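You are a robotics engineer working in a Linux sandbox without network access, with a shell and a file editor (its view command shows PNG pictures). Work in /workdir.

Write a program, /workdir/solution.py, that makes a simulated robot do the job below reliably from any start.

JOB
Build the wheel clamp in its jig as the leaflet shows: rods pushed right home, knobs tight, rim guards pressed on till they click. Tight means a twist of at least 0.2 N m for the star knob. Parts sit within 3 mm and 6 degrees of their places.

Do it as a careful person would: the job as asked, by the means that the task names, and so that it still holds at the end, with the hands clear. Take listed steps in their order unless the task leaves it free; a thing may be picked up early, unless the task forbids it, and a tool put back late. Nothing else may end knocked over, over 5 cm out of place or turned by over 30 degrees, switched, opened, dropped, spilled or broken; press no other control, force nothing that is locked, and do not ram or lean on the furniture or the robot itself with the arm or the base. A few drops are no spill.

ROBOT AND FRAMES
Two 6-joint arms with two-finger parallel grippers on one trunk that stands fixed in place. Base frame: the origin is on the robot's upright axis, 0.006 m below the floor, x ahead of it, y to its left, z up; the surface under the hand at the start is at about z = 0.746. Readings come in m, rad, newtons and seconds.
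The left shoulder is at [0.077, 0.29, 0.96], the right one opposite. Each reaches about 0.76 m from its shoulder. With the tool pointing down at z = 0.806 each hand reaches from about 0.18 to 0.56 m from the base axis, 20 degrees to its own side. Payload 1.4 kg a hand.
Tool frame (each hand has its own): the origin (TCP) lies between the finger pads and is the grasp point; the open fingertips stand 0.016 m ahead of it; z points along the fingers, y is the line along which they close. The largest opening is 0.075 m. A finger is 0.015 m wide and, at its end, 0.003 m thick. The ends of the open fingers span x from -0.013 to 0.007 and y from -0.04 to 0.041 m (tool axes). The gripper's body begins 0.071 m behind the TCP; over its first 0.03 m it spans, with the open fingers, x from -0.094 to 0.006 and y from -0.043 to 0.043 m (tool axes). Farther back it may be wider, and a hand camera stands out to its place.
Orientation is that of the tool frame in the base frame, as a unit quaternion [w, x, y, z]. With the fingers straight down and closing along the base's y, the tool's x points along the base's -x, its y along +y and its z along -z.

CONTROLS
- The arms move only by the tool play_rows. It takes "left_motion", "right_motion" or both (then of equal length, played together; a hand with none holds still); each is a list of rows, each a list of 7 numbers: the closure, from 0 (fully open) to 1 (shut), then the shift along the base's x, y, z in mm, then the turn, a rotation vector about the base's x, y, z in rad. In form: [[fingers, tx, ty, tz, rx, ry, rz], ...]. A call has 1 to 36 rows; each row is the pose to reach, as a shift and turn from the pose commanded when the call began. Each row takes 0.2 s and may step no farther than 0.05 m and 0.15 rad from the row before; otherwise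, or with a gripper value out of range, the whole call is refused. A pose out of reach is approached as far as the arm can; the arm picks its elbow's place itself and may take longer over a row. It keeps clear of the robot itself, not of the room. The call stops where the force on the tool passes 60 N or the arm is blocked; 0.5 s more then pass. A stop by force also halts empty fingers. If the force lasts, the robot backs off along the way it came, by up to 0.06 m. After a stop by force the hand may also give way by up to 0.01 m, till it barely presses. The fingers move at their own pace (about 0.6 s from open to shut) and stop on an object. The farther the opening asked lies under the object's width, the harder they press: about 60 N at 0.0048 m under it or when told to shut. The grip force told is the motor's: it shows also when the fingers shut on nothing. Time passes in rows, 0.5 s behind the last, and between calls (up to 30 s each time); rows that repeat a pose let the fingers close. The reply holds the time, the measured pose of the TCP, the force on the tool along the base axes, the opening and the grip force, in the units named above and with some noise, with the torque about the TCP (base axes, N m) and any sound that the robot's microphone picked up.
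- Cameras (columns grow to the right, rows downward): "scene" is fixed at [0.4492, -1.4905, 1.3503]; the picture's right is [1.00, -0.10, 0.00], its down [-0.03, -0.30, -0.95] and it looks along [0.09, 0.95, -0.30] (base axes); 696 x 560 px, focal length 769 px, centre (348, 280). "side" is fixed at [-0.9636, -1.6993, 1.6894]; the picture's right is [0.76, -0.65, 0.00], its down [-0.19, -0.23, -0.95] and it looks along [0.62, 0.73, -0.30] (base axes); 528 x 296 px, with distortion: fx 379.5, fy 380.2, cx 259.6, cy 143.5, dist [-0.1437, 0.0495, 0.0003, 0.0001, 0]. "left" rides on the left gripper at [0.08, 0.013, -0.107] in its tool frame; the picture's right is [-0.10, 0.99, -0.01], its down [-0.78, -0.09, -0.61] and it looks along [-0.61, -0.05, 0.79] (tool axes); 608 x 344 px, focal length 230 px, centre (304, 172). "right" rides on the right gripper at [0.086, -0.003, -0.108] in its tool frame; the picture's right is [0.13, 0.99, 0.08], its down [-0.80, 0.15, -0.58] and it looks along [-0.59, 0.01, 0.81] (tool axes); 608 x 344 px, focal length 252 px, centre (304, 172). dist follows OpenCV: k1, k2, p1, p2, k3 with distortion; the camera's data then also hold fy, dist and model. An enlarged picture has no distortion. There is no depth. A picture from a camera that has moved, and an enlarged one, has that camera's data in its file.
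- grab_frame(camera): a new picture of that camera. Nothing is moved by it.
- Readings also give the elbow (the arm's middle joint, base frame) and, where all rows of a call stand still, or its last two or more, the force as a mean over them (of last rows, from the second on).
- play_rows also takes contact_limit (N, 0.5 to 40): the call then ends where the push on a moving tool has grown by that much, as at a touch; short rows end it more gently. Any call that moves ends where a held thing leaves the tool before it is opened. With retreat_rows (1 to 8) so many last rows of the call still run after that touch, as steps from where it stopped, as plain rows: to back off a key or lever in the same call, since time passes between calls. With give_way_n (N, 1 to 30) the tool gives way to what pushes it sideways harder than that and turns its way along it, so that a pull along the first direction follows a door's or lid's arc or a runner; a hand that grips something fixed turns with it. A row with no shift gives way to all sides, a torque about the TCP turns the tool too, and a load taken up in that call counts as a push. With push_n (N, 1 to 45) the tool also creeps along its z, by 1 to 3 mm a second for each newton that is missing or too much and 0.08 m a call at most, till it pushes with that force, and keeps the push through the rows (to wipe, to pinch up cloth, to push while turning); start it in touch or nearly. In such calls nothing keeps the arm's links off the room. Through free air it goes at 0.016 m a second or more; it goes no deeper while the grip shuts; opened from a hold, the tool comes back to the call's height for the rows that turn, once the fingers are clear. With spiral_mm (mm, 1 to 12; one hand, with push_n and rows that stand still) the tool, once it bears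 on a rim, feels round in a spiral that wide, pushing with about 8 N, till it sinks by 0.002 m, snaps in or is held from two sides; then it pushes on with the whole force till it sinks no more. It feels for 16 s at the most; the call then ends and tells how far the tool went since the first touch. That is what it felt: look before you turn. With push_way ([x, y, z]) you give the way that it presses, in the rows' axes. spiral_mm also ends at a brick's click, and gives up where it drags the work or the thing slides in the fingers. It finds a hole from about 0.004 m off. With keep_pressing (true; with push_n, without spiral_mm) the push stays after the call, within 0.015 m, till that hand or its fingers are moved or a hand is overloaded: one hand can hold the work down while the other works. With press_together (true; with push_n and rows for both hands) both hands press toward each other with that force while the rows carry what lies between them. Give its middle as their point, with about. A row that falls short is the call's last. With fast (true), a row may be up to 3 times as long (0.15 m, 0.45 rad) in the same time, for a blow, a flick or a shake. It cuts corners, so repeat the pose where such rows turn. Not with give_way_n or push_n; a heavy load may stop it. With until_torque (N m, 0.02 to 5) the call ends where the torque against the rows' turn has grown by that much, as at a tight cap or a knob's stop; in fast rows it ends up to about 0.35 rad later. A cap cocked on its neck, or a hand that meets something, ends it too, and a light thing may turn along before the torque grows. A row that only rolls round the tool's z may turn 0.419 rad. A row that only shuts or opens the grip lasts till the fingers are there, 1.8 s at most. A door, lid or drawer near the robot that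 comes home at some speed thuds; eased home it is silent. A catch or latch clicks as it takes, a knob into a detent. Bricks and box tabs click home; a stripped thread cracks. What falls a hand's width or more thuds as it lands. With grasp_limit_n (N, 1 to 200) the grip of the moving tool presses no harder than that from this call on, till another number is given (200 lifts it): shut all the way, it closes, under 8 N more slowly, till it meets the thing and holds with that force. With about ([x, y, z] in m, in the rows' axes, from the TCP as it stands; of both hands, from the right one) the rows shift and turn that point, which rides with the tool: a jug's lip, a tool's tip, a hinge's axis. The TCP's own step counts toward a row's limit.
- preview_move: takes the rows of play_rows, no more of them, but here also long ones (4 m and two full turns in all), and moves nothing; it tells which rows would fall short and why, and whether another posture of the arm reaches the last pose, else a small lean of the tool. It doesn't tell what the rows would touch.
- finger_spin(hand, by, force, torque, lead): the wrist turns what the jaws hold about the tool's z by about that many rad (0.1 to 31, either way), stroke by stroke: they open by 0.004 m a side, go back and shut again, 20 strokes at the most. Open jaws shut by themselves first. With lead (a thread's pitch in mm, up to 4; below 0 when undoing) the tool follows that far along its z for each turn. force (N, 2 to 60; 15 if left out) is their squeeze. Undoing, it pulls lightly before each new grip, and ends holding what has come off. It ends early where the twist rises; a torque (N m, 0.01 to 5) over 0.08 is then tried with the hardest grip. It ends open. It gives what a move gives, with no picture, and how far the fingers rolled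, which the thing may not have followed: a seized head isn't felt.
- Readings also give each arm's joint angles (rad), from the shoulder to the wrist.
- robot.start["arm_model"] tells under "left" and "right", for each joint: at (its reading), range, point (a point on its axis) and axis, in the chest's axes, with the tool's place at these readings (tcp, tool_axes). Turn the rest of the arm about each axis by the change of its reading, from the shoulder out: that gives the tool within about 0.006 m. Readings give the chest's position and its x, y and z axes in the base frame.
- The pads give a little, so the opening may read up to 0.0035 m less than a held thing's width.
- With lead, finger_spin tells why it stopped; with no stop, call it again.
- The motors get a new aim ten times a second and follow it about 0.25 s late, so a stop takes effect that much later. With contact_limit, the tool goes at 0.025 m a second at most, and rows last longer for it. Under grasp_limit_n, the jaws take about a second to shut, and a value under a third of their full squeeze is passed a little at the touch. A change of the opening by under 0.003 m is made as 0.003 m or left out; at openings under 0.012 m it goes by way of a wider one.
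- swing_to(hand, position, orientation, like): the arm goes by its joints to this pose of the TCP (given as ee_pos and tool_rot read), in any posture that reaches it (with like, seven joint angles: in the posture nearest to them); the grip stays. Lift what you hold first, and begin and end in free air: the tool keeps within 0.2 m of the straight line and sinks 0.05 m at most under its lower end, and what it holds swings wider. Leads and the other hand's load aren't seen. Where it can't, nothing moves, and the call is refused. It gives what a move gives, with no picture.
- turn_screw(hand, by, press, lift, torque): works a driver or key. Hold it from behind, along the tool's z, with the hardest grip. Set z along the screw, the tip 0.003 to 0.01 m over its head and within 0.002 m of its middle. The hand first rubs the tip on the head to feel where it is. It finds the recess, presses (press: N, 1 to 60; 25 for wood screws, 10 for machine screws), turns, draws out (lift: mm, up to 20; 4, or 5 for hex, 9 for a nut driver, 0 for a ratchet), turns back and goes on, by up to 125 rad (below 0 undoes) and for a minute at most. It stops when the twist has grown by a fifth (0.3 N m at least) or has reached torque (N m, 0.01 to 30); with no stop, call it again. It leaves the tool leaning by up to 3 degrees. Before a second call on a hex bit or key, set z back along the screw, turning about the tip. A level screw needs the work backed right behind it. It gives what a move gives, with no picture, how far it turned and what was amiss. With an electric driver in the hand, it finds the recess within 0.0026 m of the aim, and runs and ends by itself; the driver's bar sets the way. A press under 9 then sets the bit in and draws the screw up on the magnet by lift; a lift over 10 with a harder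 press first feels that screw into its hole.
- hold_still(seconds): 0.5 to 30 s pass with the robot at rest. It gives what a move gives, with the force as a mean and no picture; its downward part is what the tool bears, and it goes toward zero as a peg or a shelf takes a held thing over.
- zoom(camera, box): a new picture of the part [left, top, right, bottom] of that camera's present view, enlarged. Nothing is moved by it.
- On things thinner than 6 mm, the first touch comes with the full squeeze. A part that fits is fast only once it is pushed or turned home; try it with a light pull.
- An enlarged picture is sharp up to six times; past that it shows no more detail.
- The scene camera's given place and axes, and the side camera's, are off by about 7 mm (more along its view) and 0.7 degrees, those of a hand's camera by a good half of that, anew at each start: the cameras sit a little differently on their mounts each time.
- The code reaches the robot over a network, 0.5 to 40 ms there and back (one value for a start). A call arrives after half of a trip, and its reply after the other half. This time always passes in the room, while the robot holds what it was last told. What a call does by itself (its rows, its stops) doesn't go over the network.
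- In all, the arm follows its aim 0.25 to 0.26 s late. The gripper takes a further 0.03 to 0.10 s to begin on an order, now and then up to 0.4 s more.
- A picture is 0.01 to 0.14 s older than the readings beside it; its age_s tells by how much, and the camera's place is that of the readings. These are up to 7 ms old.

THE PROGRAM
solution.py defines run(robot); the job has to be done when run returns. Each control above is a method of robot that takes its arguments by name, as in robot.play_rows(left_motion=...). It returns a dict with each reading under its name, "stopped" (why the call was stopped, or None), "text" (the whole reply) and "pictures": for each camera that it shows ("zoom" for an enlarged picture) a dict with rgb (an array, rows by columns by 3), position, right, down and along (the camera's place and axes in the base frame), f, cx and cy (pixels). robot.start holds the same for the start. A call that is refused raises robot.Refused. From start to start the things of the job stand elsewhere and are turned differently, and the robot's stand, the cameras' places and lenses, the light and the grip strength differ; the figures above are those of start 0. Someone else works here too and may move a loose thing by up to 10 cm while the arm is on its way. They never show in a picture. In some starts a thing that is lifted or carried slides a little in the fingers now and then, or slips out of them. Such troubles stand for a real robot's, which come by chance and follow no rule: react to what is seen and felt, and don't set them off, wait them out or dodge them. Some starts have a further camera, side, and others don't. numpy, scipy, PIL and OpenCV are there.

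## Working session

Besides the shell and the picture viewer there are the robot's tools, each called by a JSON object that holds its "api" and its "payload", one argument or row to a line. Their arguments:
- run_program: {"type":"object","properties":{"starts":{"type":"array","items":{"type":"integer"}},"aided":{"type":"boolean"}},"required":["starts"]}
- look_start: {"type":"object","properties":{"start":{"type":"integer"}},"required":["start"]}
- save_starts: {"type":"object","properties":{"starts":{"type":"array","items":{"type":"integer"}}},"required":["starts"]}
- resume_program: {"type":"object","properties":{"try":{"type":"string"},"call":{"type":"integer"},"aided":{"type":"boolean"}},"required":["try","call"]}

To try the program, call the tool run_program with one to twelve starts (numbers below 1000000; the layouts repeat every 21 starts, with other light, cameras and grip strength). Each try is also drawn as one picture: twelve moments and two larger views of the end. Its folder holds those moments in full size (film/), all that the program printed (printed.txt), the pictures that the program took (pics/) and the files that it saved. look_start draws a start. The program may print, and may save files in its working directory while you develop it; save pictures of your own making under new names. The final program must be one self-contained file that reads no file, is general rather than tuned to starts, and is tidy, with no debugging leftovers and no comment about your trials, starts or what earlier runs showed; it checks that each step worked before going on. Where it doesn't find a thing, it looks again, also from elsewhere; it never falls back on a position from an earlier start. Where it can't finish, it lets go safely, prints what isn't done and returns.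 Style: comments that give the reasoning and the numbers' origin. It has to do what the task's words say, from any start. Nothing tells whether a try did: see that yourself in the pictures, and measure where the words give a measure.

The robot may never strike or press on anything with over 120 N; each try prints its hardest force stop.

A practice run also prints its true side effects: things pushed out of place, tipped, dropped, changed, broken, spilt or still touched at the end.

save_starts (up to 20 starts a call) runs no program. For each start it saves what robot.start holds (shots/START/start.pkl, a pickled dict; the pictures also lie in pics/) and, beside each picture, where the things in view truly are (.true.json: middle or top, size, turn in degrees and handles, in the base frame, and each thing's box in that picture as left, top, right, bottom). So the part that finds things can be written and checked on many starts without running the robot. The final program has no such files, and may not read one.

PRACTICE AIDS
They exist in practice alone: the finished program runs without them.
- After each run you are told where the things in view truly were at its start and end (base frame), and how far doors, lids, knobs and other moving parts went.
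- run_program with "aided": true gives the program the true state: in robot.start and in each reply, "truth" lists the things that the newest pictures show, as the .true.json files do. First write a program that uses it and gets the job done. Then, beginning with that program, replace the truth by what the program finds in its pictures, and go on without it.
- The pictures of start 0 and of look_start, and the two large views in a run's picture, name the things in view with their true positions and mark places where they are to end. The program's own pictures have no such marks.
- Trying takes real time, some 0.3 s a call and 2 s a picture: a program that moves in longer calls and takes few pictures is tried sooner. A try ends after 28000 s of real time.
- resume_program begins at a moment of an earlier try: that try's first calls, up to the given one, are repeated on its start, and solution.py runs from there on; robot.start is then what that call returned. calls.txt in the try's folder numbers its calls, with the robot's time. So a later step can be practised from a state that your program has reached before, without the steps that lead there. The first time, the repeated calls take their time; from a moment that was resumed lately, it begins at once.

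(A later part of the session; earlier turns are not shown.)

```bash
cd /workdir && wc -l src/* && cat src/10_geom* src/20_shapes* src/25_kinds*
```

```text
   224 src/10_geom.py
   168 src/20_shapes.py
   194 src/25_kinds.py
   307 src/30_fit.py
   292 src/40_arm.py
   150 src/50_bench.py
   182 src/60_calibrate.py
   207 src/65_search.py
    95 src/68_locate.py
   144 src/70_survey.py
   298 src/80_plan.py
   251 src/85_handle.py
   300 src/90_build.py
    95 src/95_run.py
  2907 total
import contextlib
import copy
import itertools
import math
import re
from operator import itemgetter

import cv2
import numpy as np
from scipy.linalg import block_diag
from scipy.optimize import least_squares
from scipy.spatial import ConvexHull
from scipy.spatial.transform import Rotation

# ---------------------------------------------------------------------------------------------
# Geometry. Lengths are in mm and angles in rad throughout; poses are 4 x 4 matrices.
# ---------------------------------------------------------------------------------------------

DEG = math.pi / 180
EX, EY, EZ = np.eye(3)
rating = itemgetter(0)  # of a (rating, what is rated) pair


def norm(v):
    return float(np.linalg.norm(v))


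def unit(v):
    v = np.asarray(v, float)
    return v / np.maximum(np.linalg.norm(v, axis=-1, keepdims=True), 1e-12)


def rot(vector):
    return cv2.Rodrigues(np.array(vector, float))[0]


def rotvec(matrix):
    return Rotation.from_matrix(matrix).as_rotvec()


def pose(rotation=None, position=(0, 0, 0)):
    T = np.eye(4)
    if rotation is not None:
        T[:3, :3] = rotation
    T[:3, 3] = position
    return T


def inv(T):
    return pose(T[:3, :3].T, -T[:3, :3].T @ T[:3, 3])


def apply(T, points):
    return np.asarray(points, float) @ T[:3, :3].T + T[:3, 3]


def shifted(T, shift):
    return pose(None, shift) @ T


def turned(T, vector, about=None):
    """T turned by a rotation vector about a point (its own origin by default)."""
    about = T[:3, 3] if about is None else about
    R = rot(vector)
    return pose(R @ T[:3, :3], about + R @ (T[:3, 3] - about))


def nudged(T, twist):
    return pose(rot(twist[3:]) @ T[:3, :3], T[:3, 3] + twist[:3])


def twist_to(A, B):
    """The shift and turn for which nudged(A, twist) is B."""
    return np.concatenate([B[:3, 3] - A[:3, 3], rotvec(B[:3, :3] @ A[:3, :3].T)])


def lever(arm):
    """The matrix that turns a twist about a point into the same twist about point + arm."""
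    matrix = np.eye(6)
    matrix[:3, 3:] = np.cross(np.eye(3), arm).T
    return matrix


def spin(axis, angles):
    """Poses turned about the x, y or z axis (0, 1, 2), one for each angle."""
    angles = np.asarray(angles, float)
    T = np.tile(np.eye(4), angles.shape + (1, 1))
    i, j = (axis + 1) % 3, (axis + 2) % 3
    T[..., i, i] = T[..., j, j] = np.cos(angles)
    T[..., j, i], T[..., i, j] = np.sin(angles), -np.sin(angles)
    return T


def at(x=0.0, y=0.0, z=0.0):
    return pose(None, (x, y, z))


def angle(a, b):
    return math.atan2(norm(np.cross(a, b)), float(np.dot(a, b)))


def arc(a, b):
    """The shortest rotation vector that turns direction a into direction b."""
    axis = np.cross(a, b)
    if norm(axis) < 1e-9:
        axis = np.cross(a, EX if abs(a[0]) < 0.9 else EY)
    return unit(axis) * angle(a, b)


def heading(v):
    return math.atan2(v[1], v[0])


def nearest_rotation(matrix):
    u, _, vt = np.linalg.svd(matrix)
    return u @ vt


def circle(radius, z=0.0, n=36):
    a = np.arange(n) * 2 * math.pi / n
    return np.stack([radius * np.cos(a), radius * np.sin(a), np.full(n, float(z))], 1)


def rectangle(half_x, half_y, z=0.0):
    return np.array([[half_x, -half_y, z], [half_x, half_y, z],
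                     [-half_x, half_y, z], [-half_x, -half_y, z]], float)


class Hull:
    """A convex solid, as its corners and its face planes (normal . x + offset <= 0 inside)."""

    def __init__(self, points, planes=None):
        self.points = np.asarray(points, float).reshape(-1, 3)
        if planes is None:
            planes = np.unique(ConvexHull(self.points).equations.round(4), axis=0)
        self.planes = planes
        self.centre = self.points.mean(0)
        self.radius = math.sqrt(((self.points - self.centre) ** 2).sum(1).max())

    def moved(self, T, grow=0.0):
        normals = self.planes[:, :3] @ T[:3, :3].T
        offsets = self.planes[:, 3] - normals @ T[:3, 3] - grow
        hull = Hull(apply(T, self.points), np.column_stack([normals, offsets]))
        hull.radius += 2 * max(grow, 0)
        return hull


def hidden(eye, points, hulls):
    """Which points lie behind one of the hulls; a point on a hull's own surface is not hidden."""
    rays = points - eye
    lengths = np.linalg.norm(rays, axis=1)
    out = np.zeros(len(points), bool)
    if not hulls or not len(points):
        return out
    centres = np.array([h.centre for h in hulls]) - eye
    radii = np.array([h.radius for h in hulls])[:, None]
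    along = centres @ (rays / lengths[:, None]).T
    near = ((centres ** 2).sum(1)[:, None] - along ** 2 < radii ** 2) & (along - radii < lengths)
    for k in np.flatnonzero(near.any(1)):
        chosen = np.flatnonzero(near[k] & ~out)
        planes = hulls[k].planes
        slope = rays[chosen] @ planes[:, :3].T + 1e-12
        t = -(planes[:, :3] @ eye + planes[:, 3] + 0.1) / slope
        enter = np.where(slope < 0, t, 0).max(1, initial=0)
        leave = np.where(slope > 0, t, 1).min(1, initial=1)
        out[chosen] = enter < leave
    return out


class Shape:
    """A rigid thing: the edges that a camera can see of it, and convex solids that fill it."""

    def __init__(self):
        self.pieces = []
        self.hulls = []

    def add_edges(self, a, b, face_a, face_b, outline_only=False):
        flag = np.full((len(a), 1), float(outline_only))
        self.pieces.append(np.hstack([a, b, np.broadcast_to(face_a, a.shape),
                                      np.broadcast_to(face_b, a.shape), flag]))

    def mark(self, ring, normal):
        """A closed line drawn on a face: a hole's rim or the border of a painted patch."""
        self.add_edges(ring, np.roll(ring, -1, 0), normal, normal)

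    def loft(self, rings, round_=False, soft=(), solid=True):
        """A body through a stack of counter-clockwise rings. The sides of a round body, and the
        rings listed in soft, show only where they form the outline."""
        rings = np.asarray(rings, float)
        ahead = np.roll(rings, -1, 1)
        sides = unit(np.cross(ahead[1:] - rings[:-1], rings[1:] - ahead[:-1]))
        up = unit(np.cross(rings[0] - rings[0].mean(0), ahead[0] - rings[0].mean(0)).sum(0))
        faces = [-up, *sides, up]
        for j, ring in enumerate(rings):
            self.add_edges(ring, ahead[j], faces[j], faces[j + 1], j in soft)
        for j, side in enumerate(sides):
            if (rings[j + 1] - rings[j]).mean(0) @ up > 0.3:
                self.add_edges(rings[j], rings[j + 1], np.roll(side, 1, 0), side, round_)
                if solid:
                    self.hulls.append(Hull(rings[j:j + 2]))

    def block(self, half_x, half_y, bottom, top, x=0.0, y=0.0):
        self.loft([rectangle(half_x, half_y, z) + [x, y, 0] for z in (bottom, top)])

    def lathe(self, profile, T=np.eye(4), n=36, soft=()):
        self.loft([apply(T, circle(r, z, n)) for r, z in profile], round_=n > 8, soft=soft)

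    def finish(self, scale=1.0):
        """Scale the shape and cut its edges into pieces short enough to be culled one by one."""
        edges = np.vstack(self.pieces)
        count = np.ceil(np.linalg.norm(edges[:, 3:6] - edges[:, :3], axis=1) / 5).astype(int)
        self.index = np.repeat(np.arange(len(edges)), count)
        self.part = np.concatenate([np.arange(c) for c in count])[:, None]
        self.count = count[self.index][:, None]
        edges = edges[self.index]
        self.step = (edges[:, 3:6] - edges[:, :3]) / self.count * scale
        self.start = edges[:, :3] * scale + self.part * self.step
        self.face_a, self.face_b = edges[:, 6:9], edges[:, 9:12]
        self.outline_only = edges[:, 12] > 0
        self.hulls = [Hull(h.points * scale, h.planes * [1, 1, 1, scale]) for h in self.hulls]
        self.corners = np.vstack([h.points for h in self.hulls] or [self.start])
        self.bounds = np.array([self.corners.min(0), self.corners.max(0)])
        self.boxes = np.array([(h.points.min(0), h.points.max(0)) for h in self.hulls])
        return self


# ---------------------------------------------------------------------------------------------
# The things of the job. Their dimensions are measured from enlarged pictures of the kit. Kits
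# differ in size by some percent as a whole; that factor is found when the jig is measured.
# ---------------------------------------------------------------------------------------------

# Jig frame: on the table under the blue pocket, x along the pockets, y towards the black one.
POCKET_Y = {'end bracket': 121.96, 'head carriage': 0.0, 'sliding bracket': -121.76}
HALF_WIDTH = {'end bracket': 16.65, 'head carriage': 25.1, 'sliding bracket': 16.65}
PLATE_TOP, POCKET_FLOOR, POCKET_TOP = 7.72, 31.74, 37.98
# Bracket frame: the middle of its underside, with the jig's axes when it is seated.
BRACKET_TOP, BORE_X, BORE_Z, EAR_HOLE_X, STUD_TOP = 29.0, 37.3, 15.2, 73.1, 42.5
# Round parts have z along their axis, from the end that goes on first; a rod from its middle.
ROD_RADIUS, ROD_HALF = 6.4, 158.0
CLAW_PIN, CLAW_SHOULDER, CLAW_LENGTH = 17.8, 49.8, 61.0
GUARD_RADIUS, GUARD_LENGTH = 8.83, 21.37
KNOB_HEIGHT = 28.4


def jig_shape():
    shape = Shape()
    # The plate's edges are rounded, so it only hides things and is not fitted.
    shape.hulls.append(Hull([rectangle(66, 157.6, z) for z in (0, PLATE_TOP - 0.3)]))
    for name, y in POCKET_Y.items():
        half, centre = HALF_WIDTH[name] + 0.52, y * EY
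        shape.hulls.append(Hull([rectangle(52.94, half, z) + centre for z in (0, POCKET_FLOOR)]))
        shape.mark(rectangle(46.58, half - 0.35, POCKET_FLOOR + 0.43) + centre, EZ)
        walls = ((54.2, half - 0.13, PLATE_TOP), (half, 52.94, POCKET_FLOOR)) * 2
        for k, (inner, length, foot) in enumerate(walls):
            section = ((inner, foot), (inner + 6.26, PLATE_TOP), (inner + 6.26, POCKET_TOP),
                       (inner + 1.98, POCKET_TOP), (inner, POCKET_TOP - 2.77))
            shape.loft([apply(at(y=y) @ spin(2, k * 90 * DEG), [(x, end, z) for x, z in section])
                        for end in (length, -length)])
    for x, y in itertools.product((-55.87, 55.87), (-63.81, 61.05)):
        shape.lathe([(5.43, PLATE_TOP), (5.43, 10.47), (5.08, 10.82)], at(x, y), n=6)
    return shape


def holder_shape():
    shape = Shape()
    shape.block(44.7, 104.5, 1.2, 7.4)
    shape.block(14.7, 93, 7.4, 27.8, x=20.6)
    for y in np.arange(-1.5, 2) * 52.3:
        shape.mark(circle(5.2, 27.8) + [20.6, y, 0], EZ)
    for screw in rectangle(38.5, 98.3, 0):
        shape.hulls.append(Hull([circle(3, z, 6) + screw for z in (7.4, 9.6)]))
    return shape


def rack_shape():
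    shape = Shape()
    shape.block(6.9, 94.4, 0, 3.8)
    for y in (-101.6, 101.6):
        shape.block(36.8, 7.2, 0, 12.7, y=y)
        for x in (-32.2, -13.9, 13.9, 32.2):
            shape.block(1.6, 7.2, 12.7, 17.9, x, y)
    return shape


def leaflet_shape():
    """An A3 sheet in the plane x = 0, with some of its stand behind it."""
    shape = Shape()
    sheet = np.array([(0, -211, 0), (0, 211, 0), (0, 211, 300), (0, -211, 300)], float)
    shape.mark(sheet, -EX)
    shape.hulls.append(Hull([sheet, sheet + 20 * EX]))
    return shape


def bracket_shape(name):
    shape, half = Shape(), HALF_WIDTH[name]
    shape.block(53.55, half, 0, BRACKET_TOP)
    for side in (-1, 1):
        bore = at(side * BORE_X, 0, BORE_Z) @ spin(0, -90 * DEG)
        shape.mark(apply(bore, circle(7.0, -half)), -EY)
        if name == 'end bracket':
            shape.lathe([(8.36, half), (8.36, half + 2.66)], bore)
        else:
            shape.mark(apply(bore, circle(7.0, half)), EY)
        if name == 'head carriage':
            shape.lathe([(5.7, BRACKET_TOP), (5.7, 36.5), (5.2, 37)], at(side * 42.05))
        else:
            ear = [(53.55, -15.7), (82.3, -12.05), (88.6, -5.6)]
            ear += [(x, -y) for x, y in ear[::-1]]
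            shape.loft([[(side * x, side * y, z) for x, y in ear] for z in (9.4, BRACKET_TOP)])
            shape.mark(circle(4.95, BRACKET_TOP) + side * EAR_HOLE_X * EX, EZ)
    if name != 'end bracket':
        shape.lathe([(3.1, BRACKET_TOP), (3.1, STUD_TOP - 0.5), (2.6, STUD_TOP)], n=24)
    return shape


def rod_shape():
    shape = Shape()
    shape.lathe([(4.3, -ROD_HALF), (ROD_RADIUS, 3.5 - ROD_HALF),
                 (ROD_RADIUS, ROD_HALF - 3.5), (4.3, ROD_HALF)])
    return shape


def claw_shape():
    shape = Shape()
    shape.lathe([(3.8, 0), (4.55, 1), (4.55, CLAW_PIN), (9.95, CLAW_PIN), (9.95, 22.1),
                 (9.55, 22.5), (7.81, 22.5), (7.81, 49.4), (7.4, CLAW_SHOULDER),
                 (4.69, CLAW_SHOULDER), (4.69, 59.4), (3.85, CLAW_LENGTH)])
    return shape


def guard_shape():
    shape = Shape()
    shape.lathe([(8.43, 0), (GUARD_RADIUS, 0.4), (GUARD_RADIUS, 13.84), (6.57, 15.73),
                 (6.57, 17.57), (8.36, 19.37), (7.45, GUARD_LENGTH)], soft=(1,))
    shape.mark(circle(5.3), -EZ)
    return shape


def knob_shape():
    shape = Shape()
    shape.lathe([(8.26, 0.4), (8.26, 15.25)])
    star = 16.72 + 1.85 * np.cos(6 * np.arange(72) * 5 * DEG)
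    levels = ((1, 15.25), (1, 25.5), (0.856, KNOB_HEIGHT))
    shape.loft([circle(k * star, z, 72) for k, z in levels], round_=True, soft=(1,), solid=False)
    shape.hulls.append(Hull([circle(k * 14.5, z, 12) for k, z in levels]))
    for lobes in spin(2, np.arange(3) * 60 * DEG):
        shape.hulls.append(Hull([apply(lobes, rectangle(17, 2.8, z)) for z in (15.25, 25.5)]))
    return shape


def finger_edges(gap):
    """The edges of the hand's own fingers that its camera sees, in the tool frame."""
    shape = Shape()
    wires = ([(7.0, 2.91, 15), (7.19, 7.61, -11.93), (7.45, 22.16, -47.3), (7.49, 23.65, -52)],
             [(-3.55, 0.03, 15.5), (-17.37, 0.08, 0), (-40, 1.67, -24.98)],
             [(5.5, 0.24, 16), (-2.55, 0.24, 16)], [(7, 0.3, 15.35), (7, 2.6, 15.35)])
    for wire, side in itertools.product(wires, (-1, 1)):
        points = (np.array(wire) + gap / 2 * EY) * [1, side, 1]
        shape.add_edges(points[:-1], points[1:], EX, EX)
    return shape.finish()


# A finger is a wedge. At each z of the tool: the x of its thin far edge, and its thickness at
# the straight edge (x = 7) that faces the camera.
FINGER_Z, FINGER_FAR, FINGER_THICK = (-66, -16, 0, 16), (-109, -40, -20, -3.5), (30, 9.3, 5.6, 2.9)


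def finger_hulls(gap):
    """Solids round the fingers and the palm: what the camera cannot see past."""
    sections = np.array([[(7.3, 0, z), (7.3, thick, z), (far, 0, z), (far, 3, z)]
                         for z, far, thick in zip(FINGER_Z, FINGER_FAR, FINGER_THICK)])
    hulls = [Hull((sections[k:k + 2] + gap / 2 * EY) * [1, side, 1])
             for k in range(3) for side in (-1, 1)]
    return hulls + [Hull([rectangle(54, 64, z) - 41 * EX for z in (-90, -66)])]


def hand_balls(gap, mount):
    """Balls (x, y, z, radius) that cover the fingers, the gripper's body and its camera."""
    balls = []
    for z in (15, 11, 6, 0, -7, -15, -25, -37, -50):
        radius = 1 + 0.08 * (15 - z)
        far, thick = np.interp(z, FINGER_Z, FINGER_FAR), np.interp(z, FINGER_Z, FINGER_THICK)
        inner, outer = gap / 2 + radius, gap / 2 + thick - radius / 2
        spots = [(6.5, inner), *np.linspace((6.5, outer), (far + 0.5, inner + 1), 3 + (z < 5))]
        balls += [(x, side * y, z, radius) for x, y in spots for side in (-1, 1)]
    for y in np.linspace(-1, 1, 5) * max(40, gap / 2 + 16):
        balls += [(x, y, z, 13) for x, z in ((-86, -64), (-55, -70), (-25, -70), (4, -64), (6, -90))]
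    # The camera is a cube of 24 mm behind its lens, on a thin bracket from the wrist.
    balls += [(*p, 6) for p in apply(mount, list(itertools.product((-8, 8), (-8, 8), (-4, -22))))]
    balls += [(*p, 10) for p in np.linspace(apply(mount, (0, 22, -20)), (5, 0, -122), 4)]
    balls += [(-44, 0, -115, 38), (-44, 0, -170, 50)]
    return np.array(balls)


PAD = np.array([1.0, 0, 10])  # where the fingers hold a part, in the tool frame


def facing(towards, tilt):
    """Tool poses whose fingers close level and lean by `tilt` from straight down to a heading."""
    return spin(2, towards) @ spin(1, math.pi - np.asarray(tilt))


def grips(frame, reach, tilts):
    """Tool poses that take a part from above at the origin of `frame`, closing along its y, with
    the lowest corner of the fingers `reach` mm below that point."""
    corners = np.array([[7, 0, 16], [-3.5, 0, 16]])
    poses = []
    for G in facing(0, np.array(tilts) * DEG):
        down = -G[2, :3]
        pad = PAD + down * (((corners - PAD) @ down).max() - reach)
        poses.append(frame @ G @ at(*-pad))
    return poses


class Grips:
    """Ways to hold a thing, from groups of (cost, width between the fingers, tool poses in its frame)."""

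    def __init__(self, groups, scale=1.0):
        self.poses = np.array([G for _, _, poses in groups for G in poses]).reshape(-1, 4, 4)
        self.poses[:, :3, 3] *= scale
        self.costs = np.array([cost for cost, _, poses in groups for _ in poses])
        self.widths = np.array([width * scale for _, width, poses in groups for _ in poses])


class Kind:
    """What all things of one name share.
    twins: the turns that leave such a thing looking the same.
    rests: the poses in which it can lie on the plane z = 0, first the one in which it is built in.
    grips: ways to hold it squarely. rough: makeshift ones, to fetch it from a far or tight spot.
    drags: holds that only serve to slide it along the table."""

    def __init__(self, name, shape, scale, twins=np.eye(4)[None], rests=(np.eye(4),), grips=(), rough=(), drags=()):
        self.name, self.shape, self.twins = name, shape.finish(scale), twins
        self.round = len(twins) >= 36
        self.middle = self.shape.bounds.mean(0)
        self.rests = np.array(rests)
        self.part = bool(grips)
        self.grips, self.rough, self.drags = (Grips(groups, scale) for groups in (grips, rough, drags))
        if self.part:
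            self.rests[:, 2, 3] = -(self.rests[:, 2, :3] @ self.shape.corners.T).min(1)

    def balls(self, T=np.eye(4)):
        """Points all through the box round the thing, as balls without a radius."""
        grid = itertools.product(*(np.linspace(a, b, 2 + int((b - a) / 14)) for a, b in self.shape.bounds.T))
        return np.pad(apply(T, list(grid)), ((0, 0), (0, 1)))

    def period(self, rest):
        """Just short of the turn about the upright after which it looks the same, lying so."""
        return next(turn - 1e-6 for turn in np.array([10, 60, 180, 360]) * DEG
                    if np.abs(self.twins - inv(rest) @ spin(2, turn) @ rest).max((1, 2)).min() < 1e-6)


def turns(count):
    return spin(2, np.arange(count) * 2 * math.pi / count)


def round_grips(rest, z, reach, tilts, headings=(0, 180), back=0):
    """Grips on a round part that lies as `rest`, at z along its axis or `back` mm short of it."""
    return [G for turn in headings
            for G in grips(at(z=z) @ inv(rest) @ spin(2, turn * DEG) @ at(-back), reach, tilts)]


TILTS = range(-30, 56, 5)  # past -30 degrees the gripper's body would meet the table, past 55 the camera
UPRIGHT, LYING, UPSIDE_DOWN = spin(1, np.array([0, -90, 180]) * DEG)


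def bracket_kind(name, scale):
    width, ways = 2 * HALF_WIDTH[name], turns(2 if name == 'end bracket' else 1)
    square = [(0, width, grips(way @ at(z=21), 11, TILTS[2:])) for way in ways]
    square += [(1, width, grips(way @ at(-20, 0, 23), 9, TILTS[-4:])) for way in ways]
    # Fingers that shut askew turn the bracket till it lies square between them.
    rough = [(abs(skew) / 4 + abs(x) / 8, width + abs(skew) / 4,
              grips(way @ at(x, 0, 22) @ spin(2, skew * DEG), 10, (20, 40, 48, 55)))
             for way in ways for x in (20, 0, -20, -34) for skew in range(-30, 31, 10)]
    return Kind(name, bracket_shape(name), scale, turns(3 - len(ways)), grips=square, rough=rough)


def rod_kind(scale):
    width, twins = 2 * ROD_RADIUS, np.vstack([turns(36), spin(0, math.pi) @ turns(36)])
    square = [(0, width, round_grips(LYING, 25, 4.6, TILTS[4:15:2]))]
    rough = [(z / 15, width, round_grips(LYING, z, 4.6, TILTS[4::2])) for z in (0, 25, 50)]
    # Beside a plate, only the rod's upper third stands free.
    drags = [(z / 100 + 5 - reach, width, round_grips(LYING, z, reach, TILTS[2::2]))
             for z in range(0, 151, 15) for reach in (4.6, -2)]
    return Kind('guide rod', rod_shape(), scale, twins, [LYING], square, rough, drags)


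def knob_kind(scale):
    # Fallen over, it lies on two lobes and its hub, on two lobes alone, or on its head.
    fallen = spin(1, -np.array([63, 90, 180]) * DEG) @ spin(2, 30 * DEG)
    headings = (0, -15, 15, 30)
    square = [(abs(turn) / 60, 37, round_grips(UPRIGHT, 21, 7, TILTS[::2], [turn])
               + round_grips(UPRIGHT, 22, 5, (50, 53, 56), [turn], 4)) for turn in headings]
    square += [(4, 37, round_grips(rest, 20.5, 7, TILTS[1::2])) for rest in fallen[1:]]
    # With the hand on its side the camera is off the table, so it can lean and reach 50 mm farther,
    # and take the nearest lobe from above and below.
    drags = [(abs(turn) / 30 + (66 - tilt) / 2, 19, [spin(2, turn * DEG) @ at(-14, 0, 20.5) @ facing(0, tilt * DEG)
                                                    @ spin(2, roll * DEG) @ at(-1, 0, -8) for roll in (-90, 90)])
             for turn in headings for tilt in (58, 60, 62, 64)]
    return Kind('star knob', knob_shape(), scale, turns(6), [UPRIGHT, *fallen], square, drags=drags)


def claw_kind(scale):
    fallen = spin(1, -94.5 * DEG)  # on its collar and its shoulder
    square = [(0, 15.6, round_grips(UPRIGHT, 36, 10, TILTS, [0]) + round_grips(UPRIGHT, 45, 7, (55, 58, 61, 64), [0])),
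              (4, 15.6, round_grips(fallen, 36, 6.5, TILTS[1::2]))]
    rough = [(abs(skew) / 8, 15.6 + abs(skew) / 4, round_grips(fallen, 36, 5, TILTS[2::4], (skew, skew + 180)))
             for skew in range(-30, 31, 15)]
    return Kind('clamp claw', claw_shape(), scale, turns(36), [UPRIGHT, fallen], square, rough)


def guard_kind(scale):
    width, middle = 2 * GUARD_RADIUS, GUARD_LENGTH / 2
    square = [(0, width, round_grips(UPRIGHT, 9, 7, TILTS, [0])), (0, width, round_grips(LYING, 8, 6, TILTS)),
              (1, width, round_grips(UPSIDE_DOWN, 7, 7, TILTS, [0])),
              (1, GUARD_LENGTH, round_grips(LYING, middle, 6.5, TILTS, (-90, 90)))]
    # Beside the holder's rib, which is as tall as a guard, only its top or its near side is free.
    rough = [(back + cost, width, round_grips(rest, z, 4, TILTS[::2], [0], back)) for back in (0, 3)
             for rest, z, cost in ((UPRIGHT, 16, 0), (UPRIGHT, 20, 6), (UPSIDE_DOWN, 4, 0), (UPSIDE_DOWN, 1, 4))]
    rough += [(back + 2, width * abs(math.cos(skew * DEG)) + 18 * abs(math.sin(skew * DEG)),
               round_grips(LYING, middle, 4 - back // 3, TILTS[::2], (skew, skew + 180), back))
              for skew in range(0, 180, 15) for back in (0, 3, 6)]
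    return Kind('rim guard', guard_shape(), scale, turns(36), [UPRIGHT, LYING, UPSIDE_DOWN], square, rough)


STAND_Z, STAND_HALF = 830, np.array([160, 430, 20])  # the slab that the arms stand on: its middle and half size


def make_kinds(scale):
    stand = Shape()
    stand.block(*STAND_HALF[:2], STAND_Z - STAND_HALF[2], STAND_Z + STAND_HALF[2])
    kinds = [Kind('jig', jig_shape(), scale), Kind('holder', holder_shape(), scale),
             Kind('rack', rack_shape(), scale, turns(2)), Kind('stand', stand, 1.0),
             Kind('leaflet', leaflet_shape(), 1.0, rests=[spin(1, 29 * DEG)]),
             *(bracket_kind(name, scale) for name in POCKET_Y),
             rod_kind(scale), knob_kind(scale), claw_kind(scale), guard_kind(scale)]
    return {kind.name: kind for kind in kinds}


class Thing:
    def __init__(self, kind, T, seat=None):
        self.kind, self.T = kind, T
        self.name, self.shape = kind.name, kind.shape
        self.seat = seat  # where it belongs, once it has been built in
        self.origin = None  # where it was last taken from
        self.lost = False
        self.waiting = False  # for another part to be laid aside

    @property
    def loose(self):
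        return self.kind.part and self.seat is None

    @property
    def movable(self):
        return self.loose and not self.waiting

    @property
    def middle(self):
        return apply(self.T, self.kind.middle)

    @property
    def corners(self):
        return apply(self.T, self.shape.corners)

    @property
    def box(self):
        half = np.abs(self.T[:3, :3]) @ np.ptp(self.shape.bounds, axis=0) / 2
        return self.middle - half, self.middle + half

    @property
    def marks(self):
        """A few points spread over the thing."""
        return self.corners[np.linspace(0, len(self.shape.corners) - 1, 12).astype(int)]

    def distance(self, points, far):
        """How far points are from the thing, exact up to `far` mm."""
        def outside(p, boxes):
            low, high = boxes.transpose(1, 2, 0)[..., None]
            beyond = np.maximum(low - p[:, None], p[:, None] - high)
            return (np.sqrt((np.maximum(beyond, 0) ** 2).sum(0)) + np.minimum(beyond.max(0), 0)).min(0)

        local = self.T[:3, :3].T @ (points - self.T[:3, 3]).T
        out = outside(local, self.shape.bounds[None])
        near = np.flatnonzero(out < far)
        out[near] = outside(local[:, near].copy(), self.shape.boxes)
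        return out
```

```bash
cd /workdir && cat src/30_fit*
```

```text
# ---------------------------------------------------------------------------------------------
# Fitting shapes to pictures. Colours and light change, edges do not, so a thing's pose is found
# by laying its projected edges onto the picture's edges.
# ---------------------------------------------------------------------------------------------

VERBOSE = False  #D
FOUND = 0.33  # a true fit of a part finds 0.45 to 0.75 of its edges
EDGE_BINS = 12
EDGE_HALF = 2.5  # grey levels per pixel at which an edge counts half: just above the grain


class View:
    """One picture, with the camera's pose T and the solids of the hand that block its sight."""

    def __init__(self, rgb, f, cx, cy, T, blockers=()):
        self.rgb, self.f, self.T = rgb, f, T
        self.centre = np.array([cx, cy]) - 0.5
        self.size = np.array(rgb.shape[1::-1])
        self.blockers = list(blockers)  # in the camera's own frame
        self.cache = {}

    @property
    def eye(self):
        return self.T[:3, 3]

    def project(self, points):
        local = apply(inv(self.T), points)
        return self.centre + self.f * local[..., :2] / np.maximum(local[..., 2:], 1.0)

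    def ray(self, pixels):
        flat = (np.asarray(pixels, float) - self.centre) / self.f
        return unit(np.concatenate([flat, np.ones_like(flat[..., :1])], -1)) @ self.T[:3, :3].T

    def at_height(self, pixels, z):
        rays = self.ray(pixels)
        return self.eye + rays * (z - self.eye[2]) / np.minimum(rays[..., 2:], -1e-3)

    def inside(self, pixels, border=3):
        return ((pixels >= border) & (pixels < self.size - 1 - border)).all(-1)

    def sees(self, points, others=()):
        points = np.asarray(points, float).reshape(-1, 3)
        seen = self.inside(self.project(points))
        seen[seen] = ~hidden(np.zeros(3), apply(inv(self.T), points[seen]), self.blockers)
        seen[seen] = ~hidden(self.eye, points[seen], list(others))
        return seen

    def tensor(self, level):
        """The colour structure tensor (xx, xy, yy) of the picture, halved `level` times."""
        if ('tensor', level) not in self.cache:
            image = self.rgb.astype(np.float32)
            for _ in range(level):
                image = cv2.resize(image, None, fx=0.5, fy=0.5, interpolation=cv2.INTER_AREA)
            image = cv2.GaussianBlur(image, (0, 0), 0.6 if level else 0.8)
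            gx = cv2.Sobel(image, cv2.CV_32F, 1, 0, scale=1 / 8)
            gy = cv2.Sobel(image, cv2.CV_32F, 0, 1, scale=1 / 8)
            self.cache['tensor', level] = np.dstack(
                [(a * b) @ np.full(3, 1 / 3, np.float32) for a, b in ((gx, gx), (gx, gy), (gy, gy))])
        return self.cache['tensor', level]

    def responses(self, level):
        """For each edge direction, a map of how clearly (0 to 1) such an edge runs there."""
        if ('responses', level) not in self.cache:
            maps = []
            for a in np.arange(EDGE_BINS) * math.pi / EDGE_BINS:
                clear = edge_strength(self.tensor(level), math.cos(a), math.sin(a))[1]
                maps.append(cv2.GaussianBlur(clear, (0, 0), 0.8))
            self.cache['responses', level] = np.array(maps)
        return self.cache['responses', level]


def edge_strength(tensor, nx, ny):
    """The gradient across an edge with this normal, and how clear and well aligned it is."""
    xx, xy, yy = tensor[..., 0], tensor[..., 1], tensor[..., 2]
    across = np.maximum(xx * (nx * nx) + xy * (2 * nx * ny) + yy * (ny * ny), 0)
    along = np.sqrt(np.maximum(xx + yy - across, 0))
    across = np.sqrt(across)
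    aligned = np.maximum(across - 1.5 * along, 0)
    return across, aligned ** 2 / (across * aligned + EDGE_HALF ** 2)


def edge_samples(shape, T, view, others=(), most=400, spacing=2.5, far_bias=0):
    """Points spread over the shape's visible edges: where they lie on the shape, their pixels,
    the edges' normals in the picture, and the index of each one's piece of edge. With `far_bias`
    they lie closer on far edges, which are short in the picture."""
    M = inv(view.T) @ T
    eye = inv(M)[:3, 3]
    sight = eye - shape.start
    front_a = (sight * shape.face_a).sum(1) > 0
    front_b = (sight * shape.face_b).sum(1) > 0
    index = np.flatnonzero(np.where(shape.outline_only, front_a != front_b, front_a | front_b))
    a = apply(M, shape.start[index])
    b = a + shape.step[index] @ M[:3, :3].T
    pa, pb = (view.centre + view.f * c[:, :2] / np.maximum(c[:, 2:], 1.0) for c in (a, b))
    keep = (a[:, 2] > 20) & (view.inside(pa) | view.inside(pb))
    index, depths, run = index[keep], np.linalg.norm(a[keep], axis=1), (pb - pa)[keep]
    ends = np.r_[0, np.cumsum(np.linalg.norm(run, axis=1) * (depths / depths.min(initial=np.inf)) ** far_bias)]
    spacing = max(spacing, ends[-1] / most)
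    places = np.arange(spacing / 2, ends[-1], spacing)
    k = np.searchsorted(ends, places) - 1
    t = ((places - ends[k]) / (ends[k + 1] - ends[k]))[:, None]
    points = shape.start[index[k]] + t * shape.step[index[k]]
    world = apply(T, points)
    seen = ~hidden(eye, points, shape.hulls)
    seen[seen] = view.sees(world[seen], others)
    normals = unit(run[k][seen][:, ::-1] * [1, -1])
    return points[seen], view.project(world[seen]), normals, index[k][seen]


def edge_candidates(view, pixels, normals, reach, level):
    """Edges met along each normal within `reach` pixels of that level: their offsets in
    full-size pixels, and their clearness."""
    size = 2 ** level
    steps = np.arange(-reach - 1, reach + 2)
    places = (pixels[:, None] + 0.5) / size - 0.5 + steps[:, None] * normals[:, None]
    tensor = cv2.remap(view.tensor(level), places.astype(np.float32), None, cv2.INTER_LINEAR,
                       borderMode=cv2.BORDER_REPLICATE)
    across, clear = edge_strength(tensor, normals[:, :1], normals[:, 1:])
    left, mid, right = across[:, :-2], across[:, 1:-1], across[:, 2:]
    # The cameras sharpen, which leaves a weak echo beside every strong edge.
    strongest = cv2.dilate(across, np.ones((1, 7), np.uint8))[:, 1:-1]
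    peak = (mid > left) & (mid >= right) & (mid > 0.25 * strongest)
    fine = np.clip(0.5 * (left - right) / np.minimum(left - 2 * mid + right, -1e-6), -0.5, 0.5)
    return (steps[1:-1] + fine) * size, clear[:, 1:-1] * peak


def edge_bins(normals):
    return np.round(np.arctan2(normals[:, 1], normals[:, 0]) * EDGE_BINS / math.pi).astype(int) % EDGE_BINS


def shift_scores(view, pixels, normals, reach, level):
    """The mean edge response of a template for every shift within `reach` pixels of that level."""
    maps = view.responses(level)
    places = np.round((pixels + 0.5) / 2 ** level - 0.5).astype(int)
    total = np.zeros((2 * reach + 1, 2 * reach + 1), np.float32)
    for (x, y), b in zip(places.tolist(), edge_bins(normals).tolist()):
        top, left = max(reach - y, 0), max(reach - x, 0)
        patch = maps[b, y - reach + top:y + reach + 1, x - reach + left:x + reach + 1]
        total[top:top + patch.shape[0], left:left + patch.shape[1]] += patch
    return total / max(len(places), 1)


def spread(shift, turn, axes=np.eye(3), pivot=(0, 0, 0)):
    """The information matrix of a pose that is known to these standard deviations along the given
    axes, at a point that lies `pivot` from its origin."""
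    weights = block_diag(*(np.diag(np.ones(3) / deviation) @ axes.T for deviation in (shift, turn)))
    weights = weights @ lever(pivot)
    return weights.T @ weights


class Fit:
    """A fitted pose T, the share of its edges that were found (score), how many edge points
    were in sight (count), and the information matrix that the pictures give on the pose."""

    def __init__(self, T, score=0.0, count=0, info=np.zeros((6, 6))):
        self.T, self.score, self.count, self.info = T, score, count, info


# Stages of a fit: picture level, and the first and last width (pixels) of the matching window.
STAGES = ((2, 2.5, 1.2), (1, 2.2, 1.0), (0, 2.0, 1.0), (0, 1.0, 0.7))


def refine(shape, T, views, prior, others=(), level=1, believed=None, most=400, give=0.004, far_bias=0):
    """Pull a pose onto the edges in the views, from coarse (`level`) to fine. `prior` is the
    information matrix that ties it to the pose `believed`. The shape's size may be off by the
    share `give`; that limits what its size in a picture tells of its distance."""
    believed = T if believed is None else believed
    prior = block_diag(prior, 1 / give ** 2)
    fit = Fit(T)
    for level, wide, narrow in STAGES[2 - level:]:
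        size, found = 2 ** level, []
        for view in views:
            points, pixels, normals, _ = edge_samples(shape, T, view, others, most, far_bias=far_bias)
            if len(points) < 6:
                continue
            arm = points @ T[:3, :3].T
            local = apply(inv(view.T), arm + T[:3, 3])
            slope = np.column_stack([normals, -(normals * local[:, :2]).sum(1) / local[:, 2]])
            slope = (slope * view.f / local[:, 2:]) @ view.T[:3, :3].T
            found.append((np.column_stack([slope, np.cross(arm, slope), (slope * arm).sum(1)]),
                          *edge_candidates(view, pixels, normals, int(3 * wide), level)))
        if not found:
            return Fit(T)
        jacobian, offsets, clear = (np.vstack(column) for column in zip(*found))
        # Neighbouring points err alike, so all together count as some 30 points of 0.4 pixels.
        trust = min(1.0, 30 / len(offsets)) / (0.4 * size) ** 2
        start, step = np.r_[twist_to(believed, T), 0], np.zeros(7)
        for width in np.geomspace(wide, narrow, 10) * size:
            miss = offsets - (jacobian @ step)[:, None]
            likely = clear * np.exp(-0.5 * (miss / width) ** 2)
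            total = likely.sum(1)
            target = (likely * offsets).sum(1) / (total + 1e-9)
            weighted = jacobian.T * (trust * total / (total + 0.15))
            info = weighted @ jacobian
            step = np.linalg.solve(info + prior, weighted @ target - prior @ start)
        T = nudged(T, step[:6])
        miss = offsets - (jacobian @ step)[:, None]
        score = (clear * np.exp(-0.5 * (miss / size) ** 2)).max(1).mean()
        fit = Fit(T, float(score), len(offsets), info[:6, :6])
    return fit


def slide(shape, T, view, reach, level, others=(), peaks=1):
    """Slide a pose across the line of sight, by up to `reach` mm, to where its edges match best.
    Returns (score, pose) for the best few places."""
    _, pixels, normals, _ = edge_samples(shape, T, view, others, most=200)
    if len(pixels) < 6:
        return []
    depth = max(apply(inv(view.T), T[:3, 3])[2], 60)
    pixel = depth / view.f * 2 ** level
    cells = int(np.clip(reach / pixel, 1, 80))
    scores = shift_scores(view, pixels, normals, cells, level)
    ys, xs = np.nonzero(scores >= cv2.dilate(scores, np.ones((5, 5), np.uint8)))
    best = np.argsort(-scores[ys, xs])[:peaks]
    return [(float(scores[y, x]), shifted(T, view.T[:3, :2] @ [x - cells, y - cells] * pixel))
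            for y, x in zip(ys[best], xs[best])]


def greenness(rgb):
    """How green colours are, in the same measure for light and shade."""
    return np.log(np.maximum(rgb, 0) + 8) @ np.float32([-0.5, 1, -0.5])


def rod_end(rows, inside, outside):
    """In which of these cross sections, that begin on a rod, its chamfer begins; or None."""
    slopes = np.gradient(rows, axis=1)[:, inside > 0].reshape(len(rows), -1)
    cues = np.array([np.abs(slopes).mean(1), greenness(rows) @ (outside - inside)])
    usual = np.maximum(np.median(cues[:, :30], axis=1), (0.5, 0.08))
    last = np.cumsum(np.minimum((cues.T / usual).max(1), 0.9) - 0.5).argmax()
    # Chamfer and background may be streaked as well, but not in the same pattern.
    first = max(last - 22, 0)
    pattern = slopes[first:first + 15].mean(0)
    last = first + np.cumsum((slopes[first:last + 5] - 0.5 * pattern) @ pattern).argmax()
    return last if 15 < last < len(rows) - 6 else None


def trace_rod(shape, T, view, reach, others):
    """A polished rod mirrors what is round it: its outline is faint, but its back is grey and
    streaked all along. So a strip of the picture is laid straight and averaged lengthwise. Returns
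    a score and findings (place on the rod, direction, shift that way, standard deviation)."""
    def straightened(image, rows, offsets, skew):
        columns = (offsets - across[0] + skew * (2 * along[rows, None] - ends.sum()) / np.ptp(ends)) / fine
        return cv2.remap(image, np.dstack(np.broadcast_arrays(columns, rows[:, None])).astype(np.float32),
                         None, cv2.INTER_LINEAR, borderMode=cv2.BORDER_REPLICATE)

    radius, half, fine = shape.bounds[1, 0], shape.bounds[1, 2], 0.2
    along = np.arange(-half - 8 * reach, half + 8 * reach)
    axis = apply(T, along[:, None] * EZ)
    side = unit(np.cross(T[:3, 2], T[:3, 3] - view.eye))
    seen = view.sees(axis + 0.7 * radius * side, others) & view.sees(axis - 0.7 * radius * side, others)
    along, axis = along[seen], axis[seen]
    body = np.flatnonzero(np.abs(along) < half - 5)
    if len(body) < 20:
        return 0.0, []
    ends, across = along[body[[0, -1]]], np.arange(-radius - reach - 4, radius + reach + 4, fine)
    pixels = view.project(axis[:, None] + across[:, None] * side).astype(np.float32)
    strip = cv2.remap(view.rgb.astype(np.float32), pixels, None, cv2.INTER_CUBIC, borderMode=cv2.BORDER_REPLICATE)
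    strip = cv2.GaussianBlur(strip, (5, 1), 0)
    cues = np.dstack([np.clip(np.gradient(strip, fine, axis=1), -120, 120), greenness(strip)])
    # The rod's back is where it mirrors the room above the horizon, and not the plain mat.
    offsets = np.arange(-50, 51) * fine
    beyond = np.abs(offsets) - radius
    mirrored = 2 * np.arcsin(np.clip(offsets / radius, -1, 1)) - math.asin(side[2])
    outline, inside, outside = (zone / zone.sum() for zone in (
        np.exp(-(beyond / 0.2) ** 2), (beyond < -0.6) & (np.abs(mirrored) < 90 * DEG), np.abs(beyond - 2) < 1))
    found = []
    for skew in np.arange(-1, 1, 0.25 / reach) * min(reach, np.ptp(ends) / 20):
        profile = straightened(cues, body, across, skew).mean(0)
        slope, green = np.abs(profile[:, :3]).max(1), profile[:, 3]
        sharpness = np.correlate(slope ** 2, inside, 'same') ** 0.25 / 8
        streaked = np.correlate(slope / (slope + 15), 0.5 * outline + 0.7 * inside - 1.2 * outside, 'same')
        grey = np.min([np.correlate(green, 2 * outside * (sign * offsets > 0) - inside, 'same') for sign in (-1, 1)], 0)
        scores = sharpness * (streaked + 0.5 * np.maximum(grey, 0) / (abs(grey.max()) + 0.08)) * (np.abs(across) <= reach)
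        found.append((scores.max(), across[scores.argmax()], skew))
    score, shift, skew = max(found)
    findings = [(end, side, shift + sign * skew, 0.3) for end, sign in zip(ends, (-1, 1))]
    eye = apply(inv(T), view.eye)
    for sign, run in itertools.product((-1, 1), np.split(np.arange(len(along)), np.flatnonzero(np.diff(along) > 1.5) + 1)):
        rows = run[sign * along[run] > half - 6 * reach - 30][::sign]
        if len(rows) > 25 and sign * along[rows[0]] < half - 15 < sign * along[rows[-1]]:
            last = rod_end(straightened(strip, rows, shift + offsets, skew), inside, outside)
            if last:
                # What shows is the side towards the camera, some 0.8 radii over the axis.
                slant = (eye[2] - along[rows[last]]) / norm(eye[:2])
                findings.append((0, T[:3, 2], along[rows[last]] + 0.8 * radius * slant + sign * (3 - half), 0.7 + slant ** 2))
    return float(score), findings


def fit_rod(shape, T, views, prior, reach, others=()):
    """As refine, for a rod that is up to `reach` mm off. The count is that of the ends seen."""
    believed = T
    for reach in (reach, 3):
        traces = [trace_rod(shape, T, view, reach, others) for view in views]
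        findings = [finding for score, some in traces for finding in some if score > FOUND]
        # Things beside a rod can feign an end. Those that agree count, or else the least surprising.
        offset = (T - believed)[:3, 3] @ T[:3, 2]
        ends = np.array([shift for place, _, shift, _ in findings if place == 0])
        best = max(ends, key=lambda end: 100 * (np.abs(ends - end) < 12).sum() - abs(end + offset), default=0)
        findings = [finding for finding in findings if finding[0] or abs(finding[2] - best) < 12]
        rows = np.array([np.r_[way, np.cross(place * T[:3, 2], way), shift] / deviation
                         for place, way, shift, deviation in findings]).reshape(-1, 7)
        info = rows[:, :6].T @ rows[:, :6]
        T = nudged(T, np.linalg.solve(info + prior, rows[:, :6].T @ rows[:, 6] - prior @ twist_to(believed, T)))
        if VERBOSE: P([('%.2f' % score, ['%.0f:%.1f' % (f[0], f[2]) for f in some]) for score, some in traces])  #D
    return Fit(T, min(map(rating, traces)), sum(finding[0] == 0 for finding in findings), info)
```

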